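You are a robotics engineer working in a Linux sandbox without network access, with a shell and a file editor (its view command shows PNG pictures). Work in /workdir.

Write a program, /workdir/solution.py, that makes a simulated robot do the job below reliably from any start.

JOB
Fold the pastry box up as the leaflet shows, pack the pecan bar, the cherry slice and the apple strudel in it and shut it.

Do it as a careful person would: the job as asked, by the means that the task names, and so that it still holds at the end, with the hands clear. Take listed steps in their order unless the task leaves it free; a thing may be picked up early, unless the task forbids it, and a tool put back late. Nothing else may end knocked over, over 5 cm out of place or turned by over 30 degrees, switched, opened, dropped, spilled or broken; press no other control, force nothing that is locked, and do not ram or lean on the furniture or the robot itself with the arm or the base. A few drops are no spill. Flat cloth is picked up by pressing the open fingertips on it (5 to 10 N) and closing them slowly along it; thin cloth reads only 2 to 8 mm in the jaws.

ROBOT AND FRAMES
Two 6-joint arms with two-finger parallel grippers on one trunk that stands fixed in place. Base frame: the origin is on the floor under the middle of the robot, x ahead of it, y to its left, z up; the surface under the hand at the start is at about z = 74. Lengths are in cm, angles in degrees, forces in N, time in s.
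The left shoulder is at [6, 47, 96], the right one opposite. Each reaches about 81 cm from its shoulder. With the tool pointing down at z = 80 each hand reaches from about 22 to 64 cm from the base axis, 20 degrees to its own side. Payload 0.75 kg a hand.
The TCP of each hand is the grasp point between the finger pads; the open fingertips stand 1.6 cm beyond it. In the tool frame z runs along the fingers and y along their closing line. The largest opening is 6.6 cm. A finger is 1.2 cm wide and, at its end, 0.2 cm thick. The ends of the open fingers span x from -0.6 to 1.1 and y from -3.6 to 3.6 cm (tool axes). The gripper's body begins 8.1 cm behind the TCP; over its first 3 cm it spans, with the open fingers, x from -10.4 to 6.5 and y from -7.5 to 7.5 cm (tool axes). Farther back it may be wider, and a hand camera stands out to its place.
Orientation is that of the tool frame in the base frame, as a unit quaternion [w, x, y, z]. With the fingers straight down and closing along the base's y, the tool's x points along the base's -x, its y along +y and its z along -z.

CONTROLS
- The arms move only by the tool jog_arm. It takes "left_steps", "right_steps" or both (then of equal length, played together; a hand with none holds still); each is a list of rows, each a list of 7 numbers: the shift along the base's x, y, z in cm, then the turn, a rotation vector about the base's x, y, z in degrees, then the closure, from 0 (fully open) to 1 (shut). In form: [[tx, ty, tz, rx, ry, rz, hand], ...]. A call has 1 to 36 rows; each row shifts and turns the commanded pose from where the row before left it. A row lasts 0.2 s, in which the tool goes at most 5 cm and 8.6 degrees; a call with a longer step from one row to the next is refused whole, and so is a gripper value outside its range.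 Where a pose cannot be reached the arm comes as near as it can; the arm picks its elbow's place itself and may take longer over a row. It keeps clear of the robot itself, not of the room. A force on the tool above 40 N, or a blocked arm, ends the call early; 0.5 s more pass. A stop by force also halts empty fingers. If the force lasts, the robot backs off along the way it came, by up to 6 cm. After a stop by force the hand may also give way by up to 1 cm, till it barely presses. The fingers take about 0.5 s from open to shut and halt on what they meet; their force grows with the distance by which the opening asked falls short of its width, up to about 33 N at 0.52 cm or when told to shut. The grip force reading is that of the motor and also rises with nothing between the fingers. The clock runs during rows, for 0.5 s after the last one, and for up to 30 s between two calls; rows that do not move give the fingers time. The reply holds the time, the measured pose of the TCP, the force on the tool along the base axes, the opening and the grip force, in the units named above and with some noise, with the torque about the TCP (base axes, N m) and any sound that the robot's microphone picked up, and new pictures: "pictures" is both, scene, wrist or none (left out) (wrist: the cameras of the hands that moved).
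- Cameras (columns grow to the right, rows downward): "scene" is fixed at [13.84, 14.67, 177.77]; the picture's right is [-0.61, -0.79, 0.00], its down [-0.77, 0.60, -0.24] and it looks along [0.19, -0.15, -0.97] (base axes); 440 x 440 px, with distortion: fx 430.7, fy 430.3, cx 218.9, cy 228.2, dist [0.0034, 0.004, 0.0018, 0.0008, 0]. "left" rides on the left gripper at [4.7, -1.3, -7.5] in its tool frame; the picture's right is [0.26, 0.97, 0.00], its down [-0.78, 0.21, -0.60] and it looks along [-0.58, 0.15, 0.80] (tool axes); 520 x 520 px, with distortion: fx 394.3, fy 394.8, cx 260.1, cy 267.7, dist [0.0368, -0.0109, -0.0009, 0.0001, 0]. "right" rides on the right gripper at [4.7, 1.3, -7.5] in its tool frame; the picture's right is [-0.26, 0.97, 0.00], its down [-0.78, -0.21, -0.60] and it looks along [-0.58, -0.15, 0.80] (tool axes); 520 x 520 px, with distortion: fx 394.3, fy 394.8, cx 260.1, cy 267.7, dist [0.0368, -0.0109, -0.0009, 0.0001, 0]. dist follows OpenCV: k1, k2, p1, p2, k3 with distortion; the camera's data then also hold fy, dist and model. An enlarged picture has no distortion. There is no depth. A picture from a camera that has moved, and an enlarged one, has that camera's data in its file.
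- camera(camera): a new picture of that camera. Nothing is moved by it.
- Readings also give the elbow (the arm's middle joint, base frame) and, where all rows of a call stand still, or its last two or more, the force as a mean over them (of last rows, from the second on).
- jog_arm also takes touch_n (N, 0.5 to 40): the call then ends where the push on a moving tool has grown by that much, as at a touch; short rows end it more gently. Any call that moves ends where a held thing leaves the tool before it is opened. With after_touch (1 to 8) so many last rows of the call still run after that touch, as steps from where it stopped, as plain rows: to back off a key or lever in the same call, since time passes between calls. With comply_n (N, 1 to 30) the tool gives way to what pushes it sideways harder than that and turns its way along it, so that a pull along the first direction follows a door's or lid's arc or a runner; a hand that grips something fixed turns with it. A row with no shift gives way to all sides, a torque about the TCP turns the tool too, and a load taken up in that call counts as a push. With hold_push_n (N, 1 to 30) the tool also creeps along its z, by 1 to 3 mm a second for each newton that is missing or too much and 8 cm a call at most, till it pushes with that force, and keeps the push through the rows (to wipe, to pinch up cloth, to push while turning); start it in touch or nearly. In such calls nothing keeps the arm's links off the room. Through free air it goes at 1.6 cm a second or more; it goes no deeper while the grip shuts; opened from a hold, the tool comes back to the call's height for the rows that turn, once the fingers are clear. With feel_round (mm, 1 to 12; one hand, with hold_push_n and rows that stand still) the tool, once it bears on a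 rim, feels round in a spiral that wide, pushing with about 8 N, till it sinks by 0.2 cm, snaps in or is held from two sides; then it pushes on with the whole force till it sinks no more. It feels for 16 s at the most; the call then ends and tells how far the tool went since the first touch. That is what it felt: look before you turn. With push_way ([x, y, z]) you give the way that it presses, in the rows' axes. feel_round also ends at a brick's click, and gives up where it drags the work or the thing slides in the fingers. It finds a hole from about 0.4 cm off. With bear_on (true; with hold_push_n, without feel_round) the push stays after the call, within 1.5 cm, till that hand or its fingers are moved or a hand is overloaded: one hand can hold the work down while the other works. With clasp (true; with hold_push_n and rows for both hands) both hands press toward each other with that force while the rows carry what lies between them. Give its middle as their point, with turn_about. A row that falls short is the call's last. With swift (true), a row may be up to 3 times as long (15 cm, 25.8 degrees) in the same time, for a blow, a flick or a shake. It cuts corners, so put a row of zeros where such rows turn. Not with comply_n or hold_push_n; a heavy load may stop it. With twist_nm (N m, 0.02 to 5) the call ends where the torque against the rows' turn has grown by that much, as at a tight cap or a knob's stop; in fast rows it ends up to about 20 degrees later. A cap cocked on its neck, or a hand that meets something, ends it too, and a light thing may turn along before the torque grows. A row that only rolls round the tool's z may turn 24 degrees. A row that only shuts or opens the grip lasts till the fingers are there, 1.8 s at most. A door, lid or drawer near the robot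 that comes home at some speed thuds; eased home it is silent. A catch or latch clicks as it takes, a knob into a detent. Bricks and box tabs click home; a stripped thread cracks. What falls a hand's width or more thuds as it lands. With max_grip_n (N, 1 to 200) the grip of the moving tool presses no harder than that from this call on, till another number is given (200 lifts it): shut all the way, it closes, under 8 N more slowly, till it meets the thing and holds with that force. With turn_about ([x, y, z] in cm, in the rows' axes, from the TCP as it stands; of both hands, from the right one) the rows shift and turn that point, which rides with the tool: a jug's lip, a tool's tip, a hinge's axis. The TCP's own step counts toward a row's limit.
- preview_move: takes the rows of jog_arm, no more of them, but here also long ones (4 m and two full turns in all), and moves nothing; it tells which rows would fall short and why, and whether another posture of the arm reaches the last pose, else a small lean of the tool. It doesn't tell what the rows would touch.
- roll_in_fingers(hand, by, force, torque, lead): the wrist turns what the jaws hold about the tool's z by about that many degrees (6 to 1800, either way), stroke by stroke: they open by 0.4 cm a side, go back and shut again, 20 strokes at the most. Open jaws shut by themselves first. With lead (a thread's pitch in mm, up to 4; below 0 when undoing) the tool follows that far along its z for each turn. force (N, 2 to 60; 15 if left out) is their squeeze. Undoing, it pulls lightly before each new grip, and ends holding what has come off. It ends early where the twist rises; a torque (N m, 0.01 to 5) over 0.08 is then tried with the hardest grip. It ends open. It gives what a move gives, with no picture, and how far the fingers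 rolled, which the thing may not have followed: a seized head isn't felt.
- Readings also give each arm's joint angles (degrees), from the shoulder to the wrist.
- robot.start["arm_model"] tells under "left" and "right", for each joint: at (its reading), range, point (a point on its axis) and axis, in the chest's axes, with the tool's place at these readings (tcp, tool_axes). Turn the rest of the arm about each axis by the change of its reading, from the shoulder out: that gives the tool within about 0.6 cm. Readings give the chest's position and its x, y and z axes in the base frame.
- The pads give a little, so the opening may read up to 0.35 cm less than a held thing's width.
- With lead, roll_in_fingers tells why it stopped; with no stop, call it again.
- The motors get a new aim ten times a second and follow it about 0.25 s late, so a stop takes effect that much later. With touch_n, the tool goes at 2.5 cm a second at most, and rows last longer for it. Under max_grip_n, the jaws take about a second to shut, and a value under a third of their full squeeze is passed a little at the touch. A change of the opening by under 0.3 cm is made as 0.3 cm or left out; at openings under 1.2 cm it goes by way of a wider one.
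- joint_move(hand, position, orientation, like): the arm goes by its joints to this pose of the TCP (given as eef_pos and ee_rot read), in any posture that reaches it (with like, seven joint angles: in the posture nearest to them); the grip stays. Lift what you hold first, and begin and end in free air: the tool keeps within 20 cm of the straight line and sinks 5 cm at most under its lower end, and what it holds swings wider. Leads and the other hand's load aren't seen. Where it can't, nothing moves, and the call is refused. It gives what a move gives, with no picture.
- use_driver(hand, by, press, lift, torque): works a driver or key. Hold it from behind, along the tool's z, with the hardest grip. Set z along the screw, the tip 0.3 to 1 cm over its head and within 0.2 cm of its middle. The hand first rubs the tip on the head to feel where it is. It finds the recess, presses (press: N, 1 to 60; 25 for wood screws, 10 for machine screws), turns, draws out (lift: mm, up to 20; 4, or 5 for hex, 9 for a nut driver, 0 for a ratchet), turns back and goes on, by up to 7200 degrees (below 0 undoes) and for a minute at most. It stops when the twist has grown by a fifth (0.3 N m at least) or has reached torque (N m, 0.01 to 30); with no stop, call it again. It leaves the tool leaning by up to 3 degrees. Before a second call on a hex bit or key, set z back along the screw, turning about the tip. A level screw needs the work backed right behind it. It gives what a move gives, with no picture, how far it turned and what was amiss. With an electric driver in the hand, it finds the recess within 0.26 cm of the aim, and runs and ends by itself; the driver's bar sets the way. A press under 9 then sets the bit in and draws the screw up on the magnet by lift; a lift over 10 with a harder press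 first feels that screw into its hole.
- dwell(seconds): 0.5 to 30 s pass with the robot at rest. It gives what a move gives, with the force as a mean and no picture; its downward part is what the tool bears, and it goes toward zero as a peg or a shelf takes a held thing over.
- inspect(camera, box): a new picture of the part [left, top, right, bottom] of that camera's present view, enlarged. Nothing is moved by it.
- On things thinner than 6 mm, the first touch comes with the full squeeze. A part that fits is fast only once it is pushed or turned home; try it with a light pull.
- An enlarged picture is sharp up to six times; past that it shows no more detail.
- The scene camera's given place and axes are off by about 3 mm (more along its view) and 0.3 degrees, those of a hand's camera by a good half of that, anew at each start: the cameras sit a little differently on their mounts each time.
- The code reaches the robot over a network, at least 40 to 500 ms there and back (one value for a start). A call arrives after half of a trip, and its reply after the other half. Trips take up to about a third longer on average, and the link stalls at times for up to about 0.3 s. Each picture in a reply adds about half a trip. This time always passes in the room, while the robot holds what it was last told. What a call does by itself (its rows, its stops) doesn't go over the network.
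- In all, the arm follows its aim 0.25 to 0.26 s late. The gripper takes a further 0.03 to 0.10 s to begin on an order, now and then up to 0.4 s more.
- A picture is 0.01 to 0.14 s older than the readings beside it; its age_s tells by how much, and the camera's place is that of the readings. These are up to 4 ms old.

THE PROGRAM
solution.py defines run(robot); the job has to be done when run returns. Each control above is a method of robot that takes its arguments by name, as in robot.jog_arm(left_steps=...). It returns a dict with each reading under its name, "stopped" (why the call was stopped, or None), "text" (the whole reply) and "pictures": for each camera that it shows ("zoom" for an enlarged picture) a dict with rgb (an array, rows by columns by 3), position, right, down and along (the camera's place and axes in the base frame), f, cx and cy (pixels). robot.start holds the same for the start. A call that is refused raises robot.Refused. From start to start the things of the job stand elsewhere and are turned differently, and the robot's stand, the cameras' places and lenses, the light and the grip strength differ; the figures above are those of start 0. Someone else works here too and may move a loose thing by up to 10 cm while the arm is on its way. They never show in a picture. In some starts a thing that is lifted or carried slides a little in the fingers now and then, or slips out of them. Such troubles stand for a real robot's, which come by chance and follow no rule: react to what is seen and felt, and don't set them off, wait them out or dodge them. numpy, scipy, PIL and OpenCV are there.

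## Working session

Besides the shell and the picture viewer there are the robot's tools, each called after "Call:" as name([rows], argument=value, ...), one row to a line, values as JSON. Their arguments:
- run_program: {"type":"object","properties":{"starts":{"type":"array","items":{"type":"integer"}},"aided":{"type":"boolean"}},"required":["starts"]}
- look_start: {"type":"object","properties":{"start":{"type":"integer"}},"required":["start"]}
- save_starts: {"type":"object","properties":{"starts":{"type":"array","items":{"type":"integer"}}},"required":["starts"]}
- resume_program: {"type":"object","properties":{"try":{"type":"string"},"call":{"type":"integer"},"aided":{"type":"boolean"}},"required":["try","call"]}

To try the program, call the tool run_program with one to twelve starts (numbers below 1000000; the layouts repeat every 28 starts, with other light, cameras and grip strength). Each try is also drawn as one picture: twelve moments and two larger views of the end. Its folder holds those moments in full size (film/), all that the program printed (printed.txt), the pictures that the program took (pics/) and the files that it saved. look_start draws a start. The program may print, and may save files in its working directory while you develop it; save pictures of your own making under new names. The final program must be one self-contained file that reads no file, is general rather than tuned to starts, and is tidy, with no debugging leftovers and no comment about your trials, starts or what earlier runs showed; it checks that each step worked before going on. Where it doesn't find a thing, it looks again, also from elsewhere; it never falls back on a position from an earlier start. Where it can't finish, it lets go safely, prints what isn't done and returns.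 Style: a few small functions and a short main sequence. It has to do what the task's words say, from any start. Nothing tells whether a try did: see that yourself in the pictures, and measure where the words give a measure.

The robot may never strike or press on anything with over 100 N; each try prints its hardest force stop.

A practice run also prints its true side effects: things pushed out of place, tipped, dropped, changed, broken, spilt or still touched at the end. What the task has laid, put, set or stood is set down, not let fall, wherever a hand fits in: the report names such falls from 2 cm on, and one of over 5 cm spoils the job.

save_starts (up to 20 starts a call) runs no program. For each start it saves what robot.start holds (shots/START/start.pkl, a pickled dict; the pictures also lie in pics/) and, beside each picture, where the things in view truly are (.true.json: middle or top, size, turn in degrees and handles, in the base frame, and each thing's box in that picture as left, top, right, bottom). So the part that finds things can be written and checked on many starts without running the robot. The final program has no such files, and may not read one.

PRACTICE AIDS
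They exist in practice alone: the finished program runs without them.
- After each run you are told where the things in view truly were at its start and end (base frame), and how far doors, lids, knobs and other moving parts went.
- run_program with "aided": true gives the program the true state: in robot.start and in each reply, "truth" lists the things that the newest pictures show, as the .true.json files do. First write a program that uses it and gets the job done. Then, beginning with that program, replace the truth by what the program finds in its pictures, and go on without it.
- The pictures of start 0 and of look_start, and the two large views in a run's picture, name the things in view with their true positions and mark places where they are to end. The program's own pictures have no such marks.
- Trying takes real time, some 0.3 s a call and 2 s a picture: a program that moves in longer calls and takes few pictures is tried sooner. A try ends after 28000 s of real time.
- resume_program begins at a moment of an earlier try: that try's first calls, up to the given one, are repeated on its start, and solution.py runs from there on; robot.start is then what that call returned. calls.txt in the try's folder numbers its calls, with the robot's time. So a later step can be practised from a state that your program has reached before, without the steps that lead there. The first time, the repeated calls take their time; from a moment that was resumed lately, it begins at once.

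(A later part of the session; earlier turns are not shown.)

```bash
cd /workdir/runs; cat 091_start2/log.txt | grep -E "lid=|back=|look|====|LW|RW|rror" | sed -E 's/(top|inner)=[-0-9]+±[0-9]+\([0-9]+\) ?//g; s/step \[[^]]*\]//' | cut -c1-140 | tail -n +5
```

```text
845l -7.8,22.4,2.0 e0.3,0.0,0.2 F-0,0,1 w0.25/8  LW=85.0 
846l -8.1,9.8,13.4 e0.0,0.6,-0.3 F-6,12,0 w0.25/9  front=89.4 back=71.7 lid=8.8 LFE=89.6 LW=85.3 
847l -8.3,9.6,13.4 e-0.2,0.4,-0.3 F-5,11,-1 w0.88/0  back=15.8 
==== raised call 851 t=1635.3 front=89.4 top=83.9 inner=95.1 back=15.8 lid=8.8 flap=93.5 left=88.9 LFE=89.6 LBE=93.8 LW=85.3 right=88.9 RFE=
855l 7.3,13.8,12.8 e0.2,6.5,4.2 F-6,4,1 w6.59/0  front=90.5 back=67.5 lid=6.8 LFE=90.8 
856l 7.7,8.4,8.5 e0.6,0.9,0.0 F-8,7,3 w6.59/0  back=90.7 lid=13.3 
857l 6.2,6.3,9.0 e0.5,0.4,0.2 F1,3,2 w5.08/2  lid=16.9 RW=102.7 
858l 6.2,5.4,8.4 e0.4,0.6,0.0 F-11,11,4 w5.10/1  lid=28.9 RW=102.4 
859l 6.1,5.3,8.3 e0.4,0.6,0.0 F-6,8,5 w5.08/2  lid=29.9 RW=102.7 
860l 6.2,4.7,7.8 e0.4,0.7,-0.1 F-13,11,4 w5.10/2  lid=39.6 RW=101.6 
861l 6.4,4.1,7.2 e0.6,0.9,-0.3 F-11,11,4 w5.10/2  lid=52.4 RBE=94.7 RW=92.5 
862l 6.8,3.4,6.9 e0.3,0.8,-0.7 F15,-7,-3 w5.71/0  lid=64.1 LW=86.7 RW=86.7 
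863l 6.5,2.5,7.1 e0.2,0.5,-0.7 F11,-6,-3 w5.10/0  lid=69.7 
864l 5.1,0.6,7.1 e0.3,0.4,-0.4 F5,-3,-1 w2.11/0  lid=74.8 
865r 0.1,-8.3,5.3 e0.2,-0.2,-0.2 F-4,-4,16 w1.00/0  front=89.9 lid=75.1 flap=100.3 LFE=90.0 RBE=94.5 
866l 4.7,-0.7,6.3 e0.8,0.8,-0.1 F-4,8,6 w0.20/0  lid=81.8 flap=105.1 RBE=94.0 
868r 0.3,-16.0,13.3 e0.3,0.1,-0.1 F9,5,-5 w1.16/0  front=89.4 lid=82.9 flap=95.0 
869l 3.9,-2.9,4.6 e0.0,0.2,-0.5 F-1,1,9 w0.20/0  lid=91.6 flap=93.5 LFE=89.6 LW=87.6 right=89.5 RW=87.6 
871l 3.8,-3.1,18.7 e-0.1,0.0,-0.4 F4,-3,-4 w0.20/0  lid=53.7 RBE=88.5 RW=86.4 
873l -4.8,13.1,26.6 e-0.1,-0.0,-0.5 F9,-10,1 w0.20/0  back=51.1 LBE=88.9 
875   look62 q=0.64 150 [44, 30, 38, 30]  err [ 0.1 -0.   0.5] flap=95±1(94) LBE=95±0(89) LW=90±5(88) RBE=94±0(88) RW=67±4(86)
879   look63 q=0.51 225 [146, 145, 148, 147]  err [ 0.2 -0.   0.8] LBE=94±0(89) LW=90±5(88) RBE=94±0(88) RW=71±3(86)
==== TROUBLE 879 the lid does not stay shut Traceback (most recent call last):|  File "solution.py", line 1597, in attempt|    return step(c
888   look64 q=0.67 227 [88, 72, 67, 67]  err [ 0.3 -0.1  0.4] LBE=94±0(89) RBE=94±0(88) RW=72±4(86)
891   look65 q=0.53 247 [140, 153, 158, 152]  err [0.2 0.1 0.5] LFE=88±1(90) LBE=94±0(89) RFE=88±1(90) RBE=94±0(88) RW=75±3(86)
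895   look66 q=0.66 146 [40, 38, 39, 39]  err [ 0.2 -0.   0.5] LFE=88±1(90) LBE=94±0(89) RFE=88±1(90) RBE=94±0(88) RW=75±3(86)
898   look67 q=0.52 229 [136, 137, 137, 137]  err [ 0.2 -0.   0.6] LFE=88±1(90) LBE=94±0(89) RFE=88±1(90) RBE=94±0(88) RW=77±2(86)
906   look68 q=0.62 38 [38, 38, 38, 38]  err [ 0.2 -0.1  0.6] LFE=88±1(90) LBE=94±0(89) RFE=88±1(90) RBE=94±0(88) RW=77±2(86)
911l 5.8,6.9,7.5 e0.0,0.3,0.3 F-10,9,3 w5.02/1  back=70.7 lid=56.1 RW=105.3 
912l 5.9,5.5,7.9 e0.2,0.7,-0.4 F-9,9,0 w5.01/0  back=80.9 lid=49.9 RBE=88.9 RW=104.5 
913l 6.0,4.8,7.6 e0.2,0.7,-0.3 F-12,10,3 w5.03/1  back=85.1 lid=52.4 RBE=89.2 RW=102.5 
914l 6.1,3.9,7.2 e0.2,0.7,-0.3 F-8,7,3 w5.02/1  back=89.3 lid=58.6 RBE=89.5 RW=93.7 
915l 6.2,3.0,6.8 e-0.3,0.4,-0.8 F14,-8,-3 w5.72/0  back=87.0 lid=71.6 RW=87.3 
916l 6.0,2.3,7.1 e-0.2,0.3,-0.7 F11,-7,-4 w5.11/0  back=88.2 lid=73.3 
917l 4.8,0.6,7.0 e-0.0,0.4,-0.4 F8,-5,-2 w2.79/0  back=88.6 lid=77.9 
918r -0.1,-8.2,5.3 e-0.0,-0.1,-0.1 F-5,-3,16 w1.03/0  front=90.2 back=87.3 lid=79.8 flap=97.4 
919l 4.1,-1.1,6.1 e0.2,0.5,-0.3 F-6,8,4 w0.10/0  back=86.7 lid=87.5 flap=97.7 
921r 0.1,-16.1,13.1 e0.1,0.0,-0.3 F9,5,-4 w1.20/0  back=87.0 flap=93.6 
922l 3.8,-2.9,4.6 e-0.1,0.2,-0.5 F-5,4,9 w0.10/0  back=90.5 lid=91.8 RBE=90.0 
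924l 3.7,-3.0,18.5 e-0.2,0.1,-0.7 F1,-2,-5 w0.10/0  lid=55.3 RBE=88.5 RW=86.4 
926l -4.9,13.3,26.7 e-0.1,0.2,-0.3 F3,-3,-2 w0.10/0  back=51.4 
928   look69 q=0.66 145 [50, 19, 14, 37]  err [ 0.1 -0.2  0.6] flap=95±1(94) LFE=88±1(90) LBE=94±0(89) LW=90±5(88) RFE=88±1(90) RBE=94±0(88)
932   look70 q=0.53 237 [143, 149, 150, 150]  err [ 0.2 -0.2  0.8] LFE=88±1(90) LBE=94±0(89) LW=90±5(88) RFE=88±1(90) RBE=94±0(88) RW=69±3(8
==== TROUBLE 932 the lid does not stay shut Traceback (most recent call last):|  File "solution.py", line 1597, in attempt|    return step(c
941   look71 q=0.66 217 [98, 96, 82, 63]  err [ 0.3 -0.2  0.5] LFE=88±1(90) LBE=94±0(89) RFE=88±1(90) RBE=94±0(88) RW=71±4(86)
944   look72 q=0.54 258 [144, 143, 143, 143]  err [ 0.2 -0.   0.5] LFE=87±0(90) LBE=94±0(89) RFE=88±0(90) RBE=94±0(88) RW=74±3(86)
948   look73 q=0.66 144 [45, 43, 44, 44]  err [ 0.2 -0.1  0.5] LFE=87±0(90) LBE=94±0(89) RFE=88±0(90) RBE=94±0(88) RW=74±3(86)
951   look74 q=0.53 238 [141, 137, 137, 137]  err [ 0.2 -0.1  0.7] LFE=87±0(90) LBE=94±0(89) RFE=87±0(90) RBE=94±0(88) RW=76±2(86)
958   look75 q=0.67 41 [41, 41, 41, 41]  err [ 0.2 -0.1 -0.3] LFE=87±0(90) LBE=94±0(89) RFE=87±0(90) RBE=94±0(88) RW=76±2(86)
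963l 5.8,6.8,7.5 e-0.0,0.1,0.3 F-10,8,4 w5.07/2  back=70.6 lid=56.7 RW=106.5 
964l 5.8,5.5,8.0 e0.1,0.7,-0.3 F-12,10,1 w5.04/1  back=80.6 lid=50.3 RBE=88.9 RW=105.9 
965l 5.9,4.8,7.7 e0.1,0.7,-0.3 F-11,9,2 w5.04/1  back=85.3 lid=51.7 RBE=89.2 RW=103.3 
966l 6.1,3.9,7.3 e0.2,0.6,-0.2 F-8,7,3 w5.04/1  back=89.5 lid=57.3 RBE=89.5 RW=96.4 
967l 6.0,2.9,6.7 e-0.5,0.3,-0.9 F15,-9,-4 w5.64/0  back=87.1 lid=72.9 RW=87.3 
968l 6.0,2.3,7.1 e-0.3,0.3,-0.7 F10,-7,-4 w5.04/0  back=87.7 lid=74.5 
969l 4.6,0.6,7.0 e-0.2,0.3,-0.5 F7,-5,-2 w2.44/0  lid=79.4 
970r -0.0,-8.2,5.3 e0.0,-0.1,-0.1 F-1,-4,15 w1.04/0  front=89.4 back=86.2 lid=80.9 flap=95.8 
971l 4.1,-1.0,6.1 e0.2,0.6,-0.3 F-7,8,5 w0.21/0  back=86.6 lid=87.2 flap=97.2 
973r -0.0,-16.1,13.2 e0.0,-0.0,-0.2 F8,6,-4 w1.20/0  back=87.2 flap=93.6 
974l 3.7,-2.9,4.6 e-0.2,0.2,-0.5 F-5,5,10 w0.21/0  back=90.5 lid=91.8 RBE=90.0 
980   look76 q=0.67 138 [138, 138, 138, 79]  err [ 0.2 -0.1 -0.3] flap=90±5(94) LFE=87±0(90) LBE=94±0(90) LW=90±5(88) RFE=87±0(90) RBE=94±0(
984   look77 q=0.62 228 [205, 146, 159, 172]  err [ 0.2 -0.2 -0.2] LFE=87±0(90) LBE=94±0(90) LW=92±1(88) RFE=87±0(90) RBE=94±0(90) RW=88±5(8
==== RESULT None
==== end call 985 t 1974.6 front=89.4 top=83.8 inner=95.3 back=90.5 lid=91.8 flap=93.5 left=89.4 LFE=89.6 LBE=90.0 LW=87.6 right=89.4 RFE=89
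```

```bash
cd /workdir/dev; ls; wc -l src/*.py; cat b.sh; cat mall.py
```

```text
b.sh
dry.py
e1.py
e2.py
e3.py
e4.py
e5.py
ed.py
k.py
kin.py
l.sh
last.sh
lay.py
lead.py
lib0.py
lk.sh
m1.py
mall.py
mk.sh
mont.py
off.py
ortho.py
pry.py
rep.py
rep2.py
res.py
resume.py
s.sh
src
src_089
src_old
t.py
tools.py
vis.py
wings.py
  126 src/10_geo.py
  316 src/20_vis.py
   52 src/25_pastry.py
  262 src/30_arm.py
  201 src/40_fold.py
  141 src/50_crease.py
  185 src/60_walls.py
   89 src/70_pack.py
  100 src/75_lid.py
  140 src/78_main.py
   74 src/90_dev.py
 1686 total
#!/bin/bash
# b.sh main.py [run checkpoint]: dev build
cd /workdir/dev; cat src/[1-7]*.py src/90_dev.py $1 > /workdir/solution.py
if [ -n "$2" ]; then python3 - "$2" "$3" >> /workdir/solution.py <<'P'
import sys,glob,base64,pickle
k=sys.argv[2]
f=sorted(glob.glob(f'/workdir/runs/{sys.argv[1]}*/'+('snaps.pkl' if k.isdigit() else f'ck_{k}.pkl')),key=len)[0]; b=open(f,'rb').read()
if k.isdigit(): b=pickle.loads(b)[int(k)]
print(f'RESUME={base64.b64encode(b)!r}'); print(f.split('/')[-2],'call',pickle.loads(b)['calls'],file=sys.stderr)
P
fi
python3 -m py_compile /workdir/solution.py
def main(cell):
    cell.verbose=1
    for i,(step,_,creases) in enumerate(STEPS):
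        if i<getattr(cell,'stage',0): continue
        trouble=attempt(cell,step,creases)
        if trouble: log('==== GAVE UP',trouble); break
        cell.stage=i+1; cell.mark(step.__name__)
    cell.call('dwell',seconds=10); cell.call('camera',camera='scene')
```

```bash
cd /workdir/dev; cat src/10_geo.py src/20_vis.py
```

```text
"""Folds the pastry box, packs the three pastries in it and shuts it.

Lengths are in cm and angles in degrees. The box's own frame has its origin under the middle of
the base, X across the box, Y toward the lid and Z up.
"""
import contextlib
import copy

import cv2
import numpy as np
from scipy.spatial.transform import Rotation
import pickle, time, traceback  #dev
np.set_printoptions(precision=2, suppress=True, linewidth=200)  #dev
LOG = open('log.txt', 'w')  #dev
def log(*a): print(*a, file=LOG, flush=True)  #dev

TABLE = 74.0
UP = np.array([0.0, 0.0, 1.0])


class Trouble(Exception):
    """A step did not work."""


# ---------------------------------------------------------------- geometry and the arms' joints
def rv(v):
    angle = np.linalg.norm(v) * np.pi / 180
    if angle < 1e-12:
        return np.eye(3)
    x, y, z = unit(v)
    cross = np.array([[0, -z, y], [z, 0, -x], [-y, x, 0]])
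    return np.eye(3) + np.sin(angle) * cross + (1 - np.cos(angle)) * cross @ cross


def rvec(R):
    return Rotation.from_matrix(R).as_rotvec(degrees=True)


def Rx(a):
    return rv([a, 0, 0])


def Ry(a):
    return rv([0, a, 0])


def Rz(a):
    return rv([0, 0, a])


def sind(a):
    return np.sin(np.radians(a))


def cosd(a):
    return np.cos(np.radians(a))


def atand(y, x):
    return np.degrees(np.arctan2(y, x))


def unit(v):
    return np.asarray(v, float) / np.linalg.norm(v)


def frame(z, y):
    """The tool's axes with the fingers along z and the closing line as near to y as can be."""
    z = unit(z)
    y = unit(y - z * (z @ y))
    return np.column_stack([np.cross(y, z), y, z])


SHOULDER = {'left': np.array([6, 47, 96.0]), 'right': np.array([6, -47, 96.0])}
SENSE = {'left': np.array([-1, 1, 1, -1, 1, -1]), 'right': np.ones(6)}
UPPER_ARM, CRANK, FOREARM, WRIST = np.hypot(30, 6), atand(6, 30), 30.0, 20.0
LIMITS = np.array([[-175, 175], [-104, 70], [CRANK + 6, 178], [-175, 175], [4, 126], [-175, 175]])


def chain(hand, q):
    """Elbow, wrist, TCP and tool axes at these joint angles."""
    q = q * SENSE[hand]
    elbow = SHOULDER[hand] + UPPER_ARM * (Rz(q[0]) @ Ry(q[1] + CRANK))[:, 2]
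    forearm = Rz(q[0]) @ Ry(q[1] + q[2])
    wrist = elbow + FOREARM * forearm[:, 2]
    R = forearm @ Rz(q[3]) @ Ry(q[4]) @ Rz(q[5])
    return elbow, wrist, wrist + WRIST * R[:, 2], R


def fk(hand, q):
    return chain(hand, q)[2:]


def ik(hand, p, R):
    """Joint angles for a pose; beyond reach, those of the stretched arm."""
    d = p - WRIST * R[:, 2] - SHOULDER[hand]
    bend = np.degrees(np.arccos(np.clip((d @ d - UPPER_ARM ** 2 - FOREARM ** 2) / (2 * UPPER_ARM * FOREARM), -1, 1)))
    lean = atand(np.hypot(d[0], d[1]), d[2]) - atand(FOREARM * sind(bend), UPPER_ARM + FOREARM * cosd(bend))
    swing = atand(d[1], d[0])
    W = (Rz(swing) @ Ry(lean + bend)).T @ R
    return SENSE[hand] * [swing, lean - CRANK, bend + CRANK, atand(W[1, 2], W[0, 2]),
                          atand(np.hypot(W[0, 2], W[1, 2]), W[2, 2]), atand(W[2, 1], -W[2, 0])]


def leeway(q):
    """Degrees to the nearest joint limit, an almost straight elbow counting for less; below 0 is out of reach."""
    return min((q - LIMITS[:, 0]).min(), (LIMITS[:, 1] - q).min(), ((q[2] - CRANK) ** 2 - 36) / 60)


def jacobian(hand, q):
    """Turn and shift of the tool for one degree of each joint."""
    p, R = fk(hand, q)
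    moved = [fk(hand, q + 0.01 * e) for e in np.eye(6)]
    return 100 * np.array([[*rvec(R2 @ R.T), *(p2 - p)] for p2, R2 in moved]).T


def fingertip(side=0, opening=0.0):
    """The inner edge of a fingertip (side 1 or -1), or the point between both, in the tool frame."""
    return np.array([0.42, side * opening / 2, 1.6])


def put(point, place, R):
    """The pose, with axes R, that has the given point of the tool at the given place."""
    return np.asarray(place, float) - R @ point, R


# ---------------------------------------------------------------- the box and how it is seen
THICK = 0.3


def symmetric(half):
    return half + [(-x, y) for x, y in half[::-1]]


def box_panels():
    """name: (parent, point on its crease, crease axis, outline), all on the flat blank."""
    tab = [(2.9, -18.4), (3.1, -18.7), (6.15, -18.7), (6.35, -18.4)]
    panels = {
        'base': (None, (0, 0), (1, 0), symmetric([(8.4, -8.9), (8.4, 8.9)])),
        'front': ('base', (0, -8.9), (-1, 0), symmetric([(8.55, -13.4), (8.55, -8.9)])),
        'top': ('front', (0, -13.4), (-1, 0), symmetric([(8.15, -14.1), (8.15, -13.4)])),
        'inner': ('top', (0, -14.1), (-1, 0), symmetric(tab + [(7.85, -18.4), (8.1, -14.1)])),
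        'back': ('base', (0, 8.9), (1, 0), symmetric([(8.4, 8.9), (8.4, 13.4)])),
        'lid': ('back', (0, 13.4), (1, 0), symmetric([(7.95, 13.4), (7.95, 30.2)])),
        'flap': ('lid', (0, 30.2), (1, 0), symmetric([(7.5, 30.2), (6.3, 33.9)]))}
    wing = [(7.95, 14.05), (8.7, 14.2), (9.9, 14.8), (10.85, 15.7), (11.45, 16.85), (11.65, 18.1),
            (11.65, 28.1), (7.95, 29.5)]
    for s, name in ((-1, 'left'), (1, 'right')):
        def flip(points):
            return [(s * x, y) for x, y in points][::s]
        panels[name] = ('base', (s * 8.4, 0), (0, -s),
                        flip([(8.4, -8.6), (12.9, -8.6), (12.9, 8.6), (8.4, 8.6)]))
        panels[name + ' front ear'] = (name, (0, -8.6), (-1, 0), flip(
            [(8.73, -14.4), (11.72, -14.4), (12.72, -12.4), (12.72, -8.6), (8.73, -8.6)]))
        panels[name + ' back ear'] = (name, (0, 8.6), (1, 0), flip(
            [(8.73, 8.6), (12.72, 8.6), (12.72, 11.8), (11.72, 13.8), (8.73, 13.8)]))
        panels[name + ' wing'] = ('lid', (s * 7.95, 0), (0, -s), flip(wing))
    return panels


PANELS = box_panels()
NAMES = list(PANELS)
CREASES = NAMES[1:]
SLOTS = [[(x0, -8.45), (x0, -8.0), (x1, -8.0), (x1, -8.45)] for x0, x1 in ((-6.45, -2.8), (2.8, 6.45))]


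def chart_cells(points):
    return (np.asarray(points)[..., :2] + (14, 20)) * 40


def draw_chart():
    chart = np.full((2240, 1120), 255, np.uint8)
    for i, name in enumerate(NAMES):
        cv2.fillPoly(chart, [np.int32(chart_cells(PANELS[name][3]))], i)
    return chart


CHART = draw_chart()


def panel_at(points):
    cell = np.clip(np.nan_to_num(chart_cells(points)), 0, (1119, 2239)).astype(int)
    return CHART[cell[..., 1], cell[..., 0]]


def rim_samples(step=0.25):
    """Points along all rims: panel, place, outward normal, panel on the other side (or 255)."""
    rows = []
    for i, outline in [(i, PANELS[n][3]) for i, n in enumerate(NAMES)] + [(0, s) for s in SLOTS]:
        outline = np.array(outline, float)
        for a, b in zip(outline, np.roll(outline, -1, 0)):
            n = max(1, int(np.linalg.norm(b - a) / step))
            out = unit([b[1] - a[1], a[0] - b[0]])
            for t in (np.arange(n) + 0.5) / n:
                p = a + t * (b - a)
                other = panel_at(p + 0.08 * out)
                rows.append([i, *p, *out, 255 if other == i else other])
    rows = np.array(rows)
    return rows[:, 0].astype(int), rows[:, 1:3], rows[:, 3:5], rows[:, 5].astype(int)


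RIM_PANEL, RIM_POINT, RIM_OUT, RIM_OTHER = rim_samples()


def descends(name, ancestor):
    return name is not None and (name == ancestor or descends(PANELS[name][0], ancestor))


class Box:
    """Pose of the box and the angles of its creases."""

    def __init__(self, p, R, angles=None):
        self.p, self.R = np.array(p, float), np.array(R, float)
        self.angles = dict(angles or {n: 0.0 for n in NAMES})

    def bent(self, angles):
        return Box(self.p, self.R, {**self.angles, **angles})

    def yaw(self):
        return atand(self.R[1, 0], self.R[0, 0])

    def frames(self):
        """name: (rotation, shift) that takes a point of the flat blank to where it is now."""
        out = {}
        for name, (parent, point, axis, _) in PANELS.items():
            R, p = out[parent] if parent else (self.R, self.p)
            turn, pivot = rv(np.array([*axis, 0]) * self.angles[name]), np.array([*point, THICK / 2])
            out[name] = (R @ turn, p + R @ (pivot - turn @ pivot))
        return out

    def point(self, xyz, name='base'):
        R, p = self.frames()[name]
        return np.asarray(xyz, float) @ R.T + p

    def stepped(self, step, centre):
        """Moved by step: turn about centre (3), shift (3), then each crease."""
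        turn = rv(step[:3])
        box = Box(centre + turn @ (self.p - centre) + step[3:6], turn @ self.R, self.angles)
        for name, change in zip(CREASES, step[6:]):
            box.angles[name] += change
        return box

    def edges(self, eye):
        """The edges seen from eye: points, directions, weights, panels."""
        frames = self.frames()
        R = np.array([frames[n][0] for n in NAMES])
        p = np.array([frames[n][1] for n in NAMES])
        local_eye = np.einsum('kji,kj->ki', R, eye - p)
        view = local_eye[RIM_PANEL]
        rim_seen = ((view[:, :2] - RIM_POINT) * RIM_OUT).sum(1) > 0
        bend = np.array([self.angles[n] for n in NAMES])[np.maximum(RIM_PANEL, RIM_OTHER % 255)]
        crease = RIM_OTHER != 255
        points, weights, index = [], [], []
        for z, face_seen in ((THICK, view[:, 2] > THICK), (0.0, view[:, 2] < 0)):
            weight = np.where(face_seen != rim_seen, 1.0, 0.5 * face_seen)
            weight = np.where(crease, 0.4 * face_seen * (bend > 30), weight)
            inset = crease * (z / 2) * np.tan(np.radians(np.clip(bend, 0, 110) / 2))
            keep = np.flatnonzero(weight > 0)
            points.append(np.column_stack([RIM_POINT - inset[:, None] * RIM_OUT, np.full(len(bend), z)])[keep])
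            weights.append(weight[keep])
            index.append(keep)
        points, weights, index = map(np.concatenate, (points, weights, index))
        panel = RIM_PANEL[index]
        along = np.column_stack([-RIM_OUT[index, 1], RIM_OUT[index, 0], 0 * index])
        points = np.einsum('nij,nj->ni', R[panel], points) + p[panel]
        along = np.einsum('nij,nj->ni', R[panel], along)
        seen = np.ones(len(points), bool)
        for k in range(len(NAMES)):
            local = (points - p[k]) @ R[k]
            face = THICK if local_eye[k, 2] > THICK / 2 else 0.0
            t = (face - local[:, 2]) / (local_eye[k, 2] - local[:, 2] + 1e-9)
            hit = local + t[:, None] * (local_eye[k] - local)
            seen &= ~((t > 0.004) & (t < 1) & (panel_at(hit) == k) & (panel != k))
        return points[seen], along[seen], weights[seen], panel[seen]

    def motions(self, points, panel, centre):
        """How the points move with each entry of a step."""
        rad, frames = np.pi / 180, self.frames()
        columns = [rad * np.cross(e, points - centre) for e in np.eye(3)]
        columns += [np.tile(e, (len(points), 1)) for e in np.eye(3)]
        for name in CREASES:
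            _, point, axis, _ = PANELS[name]
            R, p = frames[name]
            carried = np.array([descends(n, name) for n in NAMES])[panel]
            columns.append(rad * carried[:, None] * np.cross(R @ [*axis, 0], points - R @ [*point, THICK / 2] - p))
        return np.stack(columns, -1)


def finger_corners(side, opening):
    return np.array([(x, side * (opening / 2 + y), z) for z, xs, ys in
                     ((1.6, (-0.07, 0.9), (0, 0.2)), (-6.2, (-1.7, 2.5), (0, 3.5))) for x in xs for y in ys])


class View:
    """An undistorted picture with its camera, and maps of how edge-like each pixel is.

    What lies behind the hidden things, each given by its corners, is left out."""
    TURNS = 12

    def __init__(self, picture, eye, axes, hidden):
        self.eye, self.axes = eye, axes
        self.f = np.array([picture['f'], picture.get('fy', picture['f'])])
        self.c = np.array([picture['cx'], picture['cy']])
        K = np.array([[self.f[0], 0, self.c[0]], [0, self.f[1], self.c[1]], [0, 0, 1]])
        dist = np.array(picture.get('dist', np.zeros(5)), float)
        self.rgb = cv2.undistort(np.ascontiguousarray(picture['rgb'], np.uint8), K, dist)
        self.size = np.array(self.rgb.shape[1::-1])
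        self.clear = np.zeros(self.rgb.shape[:2], np.uint8)
        self.clear[8:-8, 6:-6] = 1
        for corners in hidden:
            mask = cv2.fillConvexPoly(np.zeros_like(self.clear), cv2.convexHull(np.int32(self.pixels(corners))), 1)
            self.clear[cv2.dilate(mask, np.ones((23, 23))) > 0] = 0
        self.tensor = self.edge_tensor()
        self.maps = {}

    def pixels(self, points):
        q = (np.asarray(points, float) - self.eye) @ self.axes
        return q[..., :2] / np.maximum(q[..., 2:], 0.3) * self.f + self.c

    def edge_tensor(self):
        log = np.log(cv2.GaussianBlur(np.float32(self.rgb), (0, 0), 0.9) + 12)
        r, g, b = cv2.split(log)
        xx = yy = xy = 0
        for channel in ((r + g + b) / 3, 3.5 * (r - g), 1.5 * (g - b)):
            dx, dy = (cv2.Sobel(channel, cv2.CV_32F, i, 1 - i, scale=1 / 8) for i in (1, 0))
            xx, yy, xy = xx + dx * dx, yy + dy * dy, xy + dx * dy
        return np.dstack([xx - yy, 2 * xy, xx + yy]) * self.clear[..., None]

    def edge_maps(self, blur):
        """For each direction of an edge's normal, how near each pixel is to such an edge (0 to 1)."""
        if blur not in self.maps:
            shrink = max(1, blur // 2)
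            maps = []
            for a in np.arange(self.TURNS) * 2 * np.pi / self.TURNS:
                m = self.tensor @ np.float32([np.cos(a), np.sin(a), -0.4]) / 0.6
                m = np.maximum(m, 0) / (self.tensor[..., 2] + 0.035 ** 2)
                m = cv2.dilate(cv2.blur(m, (3, 3)), np.ones((shrink + 1 - shrink % 2,) * 2))[::shrink, ::shrink]
                maps.append(cv2.GaussianBlur(m, (0, 0), 0.6 * blur / shrink))
            maps = np.array(maps)
            maps[:, [0, -1]] = maps[:, :, [0, -1]] = 0
            self.maps[blur] = maps, shrink
        return self.maps[blur]

    def linearised(self, box, centre, margin=0):
        """Pixels of the box's edges, their normals, weights and how they move with a step."""
        points, along, weight, panel = box.edges(self.eye)
        uv = self.pixels(points)
        keep = ((points - self.eye) @ self.axes[:, 2] > 2) & (uv > -margin).all(1) & (uv < self.size + margin).all(1)
        if not margin:
            cell = np.clip(uv, 0, self.size - 1).astype(int)
            keep &= self.clear[cell[:, 1], cell[:, 0]] > 0
        points, along, weight, panel, uv = (a[keep] for a in (points, along, weight, panel, uv))
        q = (points - self.eye) @ self.axes
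        project = (self.axes.T[None, :2] - (q[:, :2] / q[:, 2:])[..., None] * self.axes[:, 2]) \
            * (self.f / q[:, 2:])[..., None]
        tangent = np.einsum('nij,nj->ni', project, along)
        length = np.linalg.norm(tangent, axis=1) + 1e-9
        normal = np.column_stack([-tangent[:, 1], tangent[:, 0]]) / length[:, None]
        return uv, normal, weight * np.sqrt(length / 25), project @ box.motions(points, panel, centre), panel


def search(view, box, centre, prior, blurs, rng):
    """The step, drawn from ever narrower clouds, that lays the box's edges best on the picture's."""
    mean, cov, stiffness = np.zeros(len(prior)), prior, np.linalg.inv(prior)
    for blur in blurs:
        uv, normal, weight, moves, _ = view.linearised(box.stepped(mean, centre), centre, 4 * blur)
        if len(uv) < 10:
            break
        pick = rng.permutation(len(uv))[:260]
        weight = weight[pick] * len(uv) / len(pick)
        maps, shrink = view.edge_maps(blur)
        turn = np.round(atand(normal[pick, 1], normal[pick, 0]) / 180 * View.TURNS).astype(int) % View.TURNS
        base, flat = mean, np.float32(moves[pick].transpose(2, 1, 0).reshape(len(mean), -1))
        for count in (2500, 800, 800):
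            steps = rng.multivariate_normal(mean, cov, count, method='cholesky')
            cell = ((np.float32(steps - base) @ flat).reshape(count, 2, -1) + np.float32(uv[pick].T)) / shrink + 0.5
            u, v = (np.clip(cell[:, i], 0, maps.shape[2 - i] - 1).astype(np.int32) for i in (0, 1))
            score = maps[turn, v, u] @ weight - 0.7 * ((steps @ stiffness) * steps).sum(1)
            best = steps[np.argsort(-score)[:40]]
            mean, cov = best.mean(0), 0.9 * np.cov(best.T) + 0.25 * cov
    return mean


def polish(view, box, centre, prior, step):
    """Least squares on the nearest edges: the step, its covariance, and the points' support and weight."""
    stiffness = np.linalg.inv(prior)
    for reach in (7, 5, 4, 3, 3):
        uv, normal, weight, moves, panel = view.linearised(box.stepped(step, centre), centre)
        if len(uv) < 10:
            return step, prior, 0 * weight, weight, panel
        offsets = np.arange(-reach, reach + 0.1, 0.5)
        at = np.float32(uv[:, None] + offsets[:, None] * normal[:, None])
        tensor = cv2.remap(view.tensor, at[..., 0], at[..., 1], cv2.INTER_LINEAR)
        nx, ny = normal.T
        power = np.einsum('nkc,cn->nk', tensor, [nx * nx - ny * ny, 2 * nx * ny, 0 * nx - 0.4]).clip(0) / 0.6
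        peak = np.zeros_like(power, bool)
        peak[:, 1:-1] = (power[:, 1:-1] >= power[:, :-2]) & (power[:, 1:-1] > power[:, 2:])
        strength = peak * power / (tensor[..., 2] + 0.025 ** 2) * np.exp(-2 * (offsets / reach) ** 2)
        miss, support = offsets[strength.argmax(1)], strength.max(1)
        J, w = np.einsum('ni,nip->np', normal, moves), 0.1 * weight * support
        H = (J.T * w) @ J + stiffness
        step = step + np.linalg.solve(H, J.T @ (w * miss) - stiffness @ step)
    return step, np.linalg.inv(H), support, weight, panel


def fit(view, box, centre, prior, tries=3):
    """A score, the step from this box to the one in the picture, its covariance, and the share of edges found."""
    rng, found = np.random.default_rng(0), []
    for attempt in range(tries + 1):
        step = np.zeros(len(prior))
        if attempt:
            step = search(view, box, centre, prior, (16, 8, 4, 2)[(attempt - 1) % 3:], rng)
        step, cov, support, weight, panel = polish(view, box, centre, prior, step)
        score = (support - 0.1) @ weight - 0.7 * step @ np.linalg.solve(prior, step)
        found.append((score, step, cov, support @ weight / (weight.sum() + 10)))
    view.scores = [round(f[0]) for f in found]  #dev
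    return max(found, key=lambda f: f[0])


def candidates(view, box, reach, turn, count=6):
    """The likeliest places of the box within reach and turn of the given one."""
    maps, shrink = view.edge_maps(16)
    maps = maps - 0.8 * maps.mean(0)
    ticks = np.arange(-reach, reach + 0.1, 1.2)
    shifts = np.array([(x, y, 0) for x in ticks for y in ticks])
    found = []
    for yaw in np.arange(-turn, turn + 0.1, 4):
        turned = Box(box.p, Rz(yaw) @ box.R, box.angles)
        points, along, weight, _ = (a[::7] for a in turned.edges(view.eye))
        uv = view.pixels(points + shifts[:, None])
        tangent = view.pixels(points + 0.1 * along + shifts[:, None]) - uv
        way = np.round(atand(tangent[..., 0], -tangent[..., 1]) / 180 * View.TURNS).astype(int) % View.TURNS
        u, v = (np.clip(uv[..., i] / shrink + 0.5, 0, maps.shape[2 - i] - 1).astype(int) for i in (0, 1))
        score = maps[way, v, u] @ weight
        found += [(score[i], yaw, shifts[i]) for i in np.argsort(-score)[:12]]
    best = []
    for _, yaw, shift in sorted(found, key=lambda f: -f[0]):
        if len(best) < count and all(np.linalg.norm(shift - s) + abs(yaw - y) / 3 > 4 for y, s in best):
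            best.append((yaw, shift))
    return [Box(box.p + shift, Rz(yaw) @ box.R, box.angles) for yaw, shift in best]
```

```bash
cd /workdir/dev; cat src/25_pastry.py src/30_arm.py
```

```text
# ---------------------------------------------------------------- the pastries and how they are seen
PASTRIES = {'pecan bar': 2.4, 'cherry slice': 2.3, 'apple strudel': 2.8}
GRID = 0.25


def ramp(x, low, high):
    return np.clip((x - low) / (high - low), 0, 1)


def tints(view):
    """Redness, yellowness and brightness of each pixel."""
    r, g, b = cv2.split(np.log(cv2.GaussianBlur(np.float32(view.rgb), (0, 0), 0.8) + 8))
    return np.dstack([r - g, g - b, g])


def stencil(yaw, margin):
    """A pastry's outline, grown by a margin, with its short axis along yaw."""
    ticks = np.arange(-28, 29) * GRID
    across, along = np.abs(np.dstack(np.meshgrid(ticks, ticks, indexing='ij')) @ Rz(yaw)[:2, :2]).transpose(2, 0, 1)
    return np.float32(ramp(np.minimum(1.95 - across, 5 - along) + margin, -GRID / 2, GRID / 2))


def spot(view, wood, name, centre, reach, least=0.62):
    """The middle of a pastry and the turn of its short axis, if it is seen within reach of centre.

    Its colours are judged against those of the table's wood."""
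    ticks = np.arange(-reach - 7, reach + 7, GRID)
    points = centre + np.dstack([*np.meshgrid(ticks, ticks, indexing='ij'), np.zeros((len(ticks),) * 2)])
    u, v = np.float32(view.pixels(points)).transpose(2, 0, 1)
    red, yellow, light = cv2.split(cv2.remap(tints(view) - wood, u, v, cv2.INTER_LINEAR))
    clear = np.float32(cv2.remap(view.clear, u, v, cv2.INTER_NEAREST))
    hue = yellow - red
    lattice = ramp(hue - cv2.GaussianBlur(hue, (0, 0), 2), 0.02, 0.08) * ramp(light, -0.3, -0.1) * ramp(red + yellow, -0.05, 0.05)
    lattice *= clear
    baked = ramp(red, 0.05, 0.13)
    like = clear * {'pecan bar': baked, 'cherry slice': np.maximum(baked, lattice), 'apple strudel':
                    ramp(hue, 0.08, 0.18) * ramp(yellow, 0, 0.08) * ramp(red, -0.3, -0.2)}[name]
    found = []
    for yaw in range(0, 180, 2):
        body = stencil(yaw, 0)
        ring, core = stencil(yaw, 0.8) - body, stencil(yaw, -0.6)
        score = cv2.filter2D(like, -1, body / body.sum() - 0.6 * ring / ring.sum())
        score += 0.4 * cv2.filter2D(1 - clear, -1, body / body.sum())
        latticed = ramp(cv2.filter2D(lattice, -1, core / core.sum()), 0.1, 0.22)
        score -= 0.5 * (1 - latticed if name == 'cherry slice' else latticed)
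        i = np.unravel_index(score.argmax(), score.shape)
        found.append((score[i], points[i], yaw))
    score, middle, yaw = max(found, key=lambda f: f[0])
    log('   spot', name, round(float(score), 2), middle[:2], yaw, HOOK.pastry(name, view, middle, yaw))  #dev
    return (middle, yaw) if score > least else None


# ---------------------------------------------------------------- the arms
OPEN = 6.6
FRICTION = np.array([0.08, 0.68, 0.38, 0.15, 0.2, 0.15])
GIVE = np.array([0.7, 0.19, 0.19, 0.9, 0.13, 2.0])


class Arm:
    """Moves one hand in true poses: makes up for its joints' offsets, sag and friction."""

    def __init__(self, cell, hand):
        self.cell, self.hand = cell, hand
        self.errors = np.zeros(12)
        self.grip = 0.0
        self.forget_aim()

    def read(self, name):
        return np.array(self.cell.reply[f'{self.hand}_{name}'], float)

    def read_pose(self):
        return self.read('eef_pos'), Rotation.from_quat(np.roll(self.read('ee_rot'), -1)).as_matrix()

    def read_joints(self):
        return ik(self.hand, *self.read_pose())

    def forget_aim(self):
        """After a stop the robot holds the hand where it is, by an aim that can only be guessed."""
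        self.q, self.load, self.way, self.trim = self.read_joints(), np.zeros(3), np.zeros(6), np.zeros(6)
        self.sent, self.guessed = self.aim(self.q), True

    def true(self, q):
        p, R = fk(self.hand, q + self.errors[:6])
        return p + self.errors[6:9], R

    def pose(self):
        return self.true(self.read_joints())

    def tip(self):
        """Where the point between the fingertips is, in the box's frame."""
        p, R = self.pose()
        return self.cell.in_box_frame(p + R @ fingertip())

    def goal(self):
        return self.true(self.q)

    def joints(self, p, R):
        return ik(self.hand, p - self.errors[6:9], R) - self.errors[:6]

    def leeway(self, *poses):
        return min(leeway(self.joints(p, R)) for p, R in poses)

    def aim(self, q):
        """The pose to ask for so that the joints come to rest at q, pushing with the load."""
        self.way = np.clip(self.way + (q - self.q) / 0.2, -1, 1)
        self.q = q
        elbow, _, tcp, _ = chain(self.hand, q)
        sag = np.zeros(6)
        sag[1:3] = -0.023 * np.hypot(*(tcp - SHOULDER[self.hand])[:2]), -0.012 * np.hypot(*(tcp - elbow)[:2])
        push = GIVE * (self.load @ jacobian(self.hand, q)[3:]) * 1.8 / np.pi if self.load.any() else 0
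        return fk(self.hand, np.clip(q + sag + push + FRICTION * self.way + self.trim, *LIMITS.T))

    def rows(self, q):
        p, R = self.aim(q)
        shift, spin = p - self.sent[0], rvec(R @ self.sent[1].T)
        n = int(max(np.linalg.norm(shift) / 4.9, np.linalg.norm(spin) / 8.5)) + 1
        self.sent = p, R
        return [[float(x) for x in (*shift / n, *spin / n, self.grip)]] * n

    def follow(self, poses, step=3.0, turn=6.0, rest=0, **options):
        """Straight through the poses; a pose may have a new opening as its third entry."""
        path, (p, R), grip = [], self.goal(), self.grip
        for pose in poses:
            shift, spin = pose[0] - p, rvec(pose[1] @ R.T)
            new_grip = float(np.clip(1 - pose[2] / OPEN, 0, 1)) if len(pose) > 2 else grip
            n = int(max(np.linalg.norm(shift) / step, np.linalg.norm(spin) / turn)) + 1
            path += [(self.joints(p + t * shift, rv(t * spin) @ R), grip + t * (new_grip - grip))
                     for t in np.arange(1, n + 1) / n]
            p, R, grip = pose[0], pose[1], new_grip
        return self.play(path + path[-1:] * rest, **options)

    def play(self, path, load=None, **options):
        """Runs (joints, grip) pairs while the load goes to a new one. Tells whether the arm got through."""
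        if min(leeway(q) for q, _ in path) < -1:
            raise Trouble(f'the {self.hand} hand cannot reach')
        loads = np.linspace(self.load, self.load if load is None else load, len(path) + 1)[1:]
        rows = []
        for (q, self.grip), self.load in zip(path, loads):
            rows += self.rows(q)
        for start in range(0, len(rows), 36):
            reply = self.cell.call('jog_arm', **{self.hand + '_steps': rows[start:start + 36]}, pictures='none', **options)
            self.cell.trace(self)  #dev
            if reply['stopped'] or 'out of reach' in reply['text']:
                self.forget_aim()
                if reply['stopped']:
                    self.other().recover()
                return False
        return True

    def has_room(self, poses, load):
        """Whether the robot's body and its other arm let the hand go through the poses and push with the load."""
        probe = copy.copy(self)
        rows = [row for pose in poses for row in probe.rows(self.joints(*pose))]
        probe.load = load
        reply = self.cell.call('preview_move', **{self.hand + '_steps': rows + probe.rows(probe.q)})
        log('   room', reply['text'][:150])  #dev
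        return 'fall short' not in reply['text']

    def other(self):
        return self.cell.left if self.hand == 'right' else self.cell.right

    def recover(self):
        """A stop takes the aim from both arms: takes up this one's push again."""
        load = self.load
        self.forget_aim()
        if load.any():
            self.push(load)

    def move(self, p, R, **options):
        return self.follow([(p, R)], **options)

    def swing(self, p, R):
        """A long way through free air, the wrist going round the way that its joints allow."""
        self.wake()
        start, end = self.q, self.joints(p, R)
        p0 = self.goal()[0]
        n = int(max(np.linalg.norm(p - p0) / 3.2, np.abs(end - start)[[0, 3, 4, 5]].sum() / 7)) + 1
        path = []
        for t in np.arange(1, n + 1) / n:
            q = start + t * (end - start)
            straight = self.joints(p0 + t * (p - p0), self.true(q)[1])
            path.append((straight if leeway(straight) > 0 else q, self.grip))
        return self.play(path)

    def settle(self, within=0.15, tries=3):
        """Takes out what the hand is still off its goal, in free air."""
        self.wake()
        for _ in range(tries):
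            (p, R), (p0, R0) = self.pose(), self.goal()
            if np.linalg.norm(p - p0) < within and np.linalg.norm(rvec(R @ R0.T)) < 4 * within:
                break
            miss = self.q - self.read_joints()
            wrong = np.abs(miss) > 0.06
            self.trim = np.clip(self.trim + np.where(miss * self.way > 0.5 * np.abs(miss), miss, 0.4 * miss) * wrong, -1.5, 1.5)
            self.way = np.where(wrong, np.sign(miss), self.way)
            self.play([(self.q, self.grip)])

    def set_opening(self, opening, rest=2, **options):
        self.grip = float(np.clip(1 - opening / OPEN, 0, 1))
        return self.play([(self.q, self.grip)] * (1 + rest), **options)

    def push(self, load):
        """Stays where it is and pushes with this force."""
        return self.play([(self.q, self.grip)] * (1 + int(np.linalg.norm(load - self.load) / 4)), load=load)

    def firmer(self, force):
        """The load that brings the downward push that is felt nearer to this force."""
        down = 0.65 * (force - self.read('contact_force')[2]) - self.load[2]
        return np.array([*self.load[:2], -np.clip(down, force - 9, force + 12)])

    def wake(self):
        """In free air, replaces an aim that is guessed, or that the robot has cut short, by a known one."""
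        if not self.guessed and np.linalg.norm(self.pose()[0] - self.goal()[0]) < 1.2:
            return
        self.trim = np.zeros(6)
        p, R = self.aim(self.q)
        self.cell.call('joint_move', hand=self.hand, position=p.tolist(),
                       orientation=np.roll(Rotation.from_matrix(R).as_quat(), 1).tolist())
        self.sent, self.guessed = (p, R), False

    def view(self, held=None):
        """A new picture from this hand's camera, placed where the camera truly is. held: corners of what it holds."""
        picture = self.cell.call('camera', camera=self.hand)['pictures'][self.hand]
        (p0, R0), (p, R) = self.read_pose(), self.pose()
        eye = p + R @ (R0.T @ (picture['position'] - p0) + self.errors[9:])
        axes = R @ R0.T @ np.column_stack([picture['right'], picture['down'], picture['along']])
        fingers = [finger_corners(side, self.read('opening')) @ R.T + p for side in (-1, 1)]
        return View(picture, eye, axes, fingers + ([] if held is None else [held]))


class Cell:
    """The robot, and one estimate (a Kalman filter) of both arms' errors and the box's state."""
    ERRORS = {'left': slice(0, 12), 'right': slice(12, 24)}
    BOX = 24

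    def __init__(self, robot):
        self.robot, self.reply, self.clicks = robot, robot.start, 0
        self.wood = self.tray = None
        self.calls, self.truth, self.verbose, self.shots = 0, {}, 0, []  #dev
        self.take_truth()  #dev
        self.left, self.right = Arm(self, 'left'), Arm(self, 'right')
        self.box = Box([40, 12, TABLE], np.eye(3))
        arm = [1, 0.6, 0.6, 2.8, 2.5, 2.8, 0.6, 0.4, 0.3, 0.15, 0.15, 0.15]
        self.cov = np.diag(np.array(arm * 2 + [9, 9, 25] + [0.1] * len(CREASES)) ** 2)

    def call(self, name, **arguments):
        try:
            reply = getattr(self.robot, name)(**arguments)
        except self.robot.Refused as refusal:
            raise Trouble(f'{name} was refused: {refusal}')
        self.reply = {**self.reply, **reply}
        self.clicks += 'click' in reply['text']
        self.calls += 1; self.take_truth(); self.snap()  #dev
        return reply

    def doubt(self, shift=0.0, turn=0.0, **creases):
        """Notes that the box may have been moved, and its creases bent, by about so much."""
        spread = [shift, shift, turn] + [creases.get(name.replace(' ', '_'), 0) for name in CREASES]
        self.cov[self.BOX:, self.BOX:] += np.diag(np.square(spread))

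    def expect(self, name, angle, spread):
        """Notes where a crease should be now."""
        i = self.BOX + 3 + CREASES.index(name)
        self.cov[i] = self.cov[:, i] = 0
        self.box.angles[name], self.cov[i, i] = angle, spread ** 2

    def spread(self, name):
        return np.sqrt(self.cov.diagonal()[self.BOX + 3 + CREASES.index(name)])

    def look(self, arm, maybe=(), reach=0, turn=0, held=None):
        """Fits the box to a picture from the hand's camera. Tells whether it was found there.

        maybe lists other angles that its creases may have. With reach and turn it is sought
        that far from where it was thought to be."""
        view = arm.view(held)
        p, R = arm.pose()
        cov, found = self.cov.copy(), []
        if reach:
            place = slice(self.BOX, self.BOX + 3)
            cov[place] = cov[:, place] = 0
            cov[place, place] = np.diag(np.square([2.5, 2.5, 6]))
        places = candidates(view, self.box, reach, turn) if reach else [self.box]
        for box in [place.bent(angles) for place in places for angles in ({}, *maybe)]:
            A = np.zeros((6 + len(CREASES), len(cov)))
            A[:6, self.ERRORS[arm.hand]] = -np.hstack(
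                [jacobian(arm.hand, arm.read_joints()), np.eye(6)[:, 3:], np.vstack([0 * R, R])])
            A[3:5, self.BOX:self.BOX + 2] = np.eye(2)
            A[:6, self.BOX + 2] = [*UP, *np.cross(UP, p - box.p) * np.pi / 180]
            A[6:, self.BOX + 3:] = np.eye(len(CREASES))
            prior = A @ cov @ A.T + np.diag(np.square([0.25] * 3 + [0.06] * 3 + [0.3] * len(CREASES)))
            found.append((*fit(view, box, p, prior), box, A, prior))
        score, step, posterior, quality, box, A, prior = max(found, key=lambda f: f[0])
        self.shot(view, box.stepped(step, p), quality)  #dev
        if quality < 0.38:
            log('   look FAILED', round(quality, 2), view.scores)  #dev
            return False
        self.box, self.cov = box, cov
        gain = self.cov @ A.T @ np.linalg.inv(prior)
        change = gain @ step
        self.cov = self.cov - gain @ (prior - posterior) @ gain.T
        for other in (self.left, self.right):
            other.errors += change[self.ERRORS[other.hand]]
        x, y, yaw, *angles = change[self.BOX:]
        self.box = self.box.stepped(np.array([0, 0, yaw, x, y, 0, *angles]), self.box.p)
        self.compare(f'look{len(self.shots) - 1} q={quality:.2f} {round(score)} {view.scores} step {step[:6].round(1)}')  #dev
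        return True

    def at(self, *xyz):
        return self.box.point(xyz)

    def in_box_frame(self, point):
        return (point - self.box.p) @ self.box.R
```

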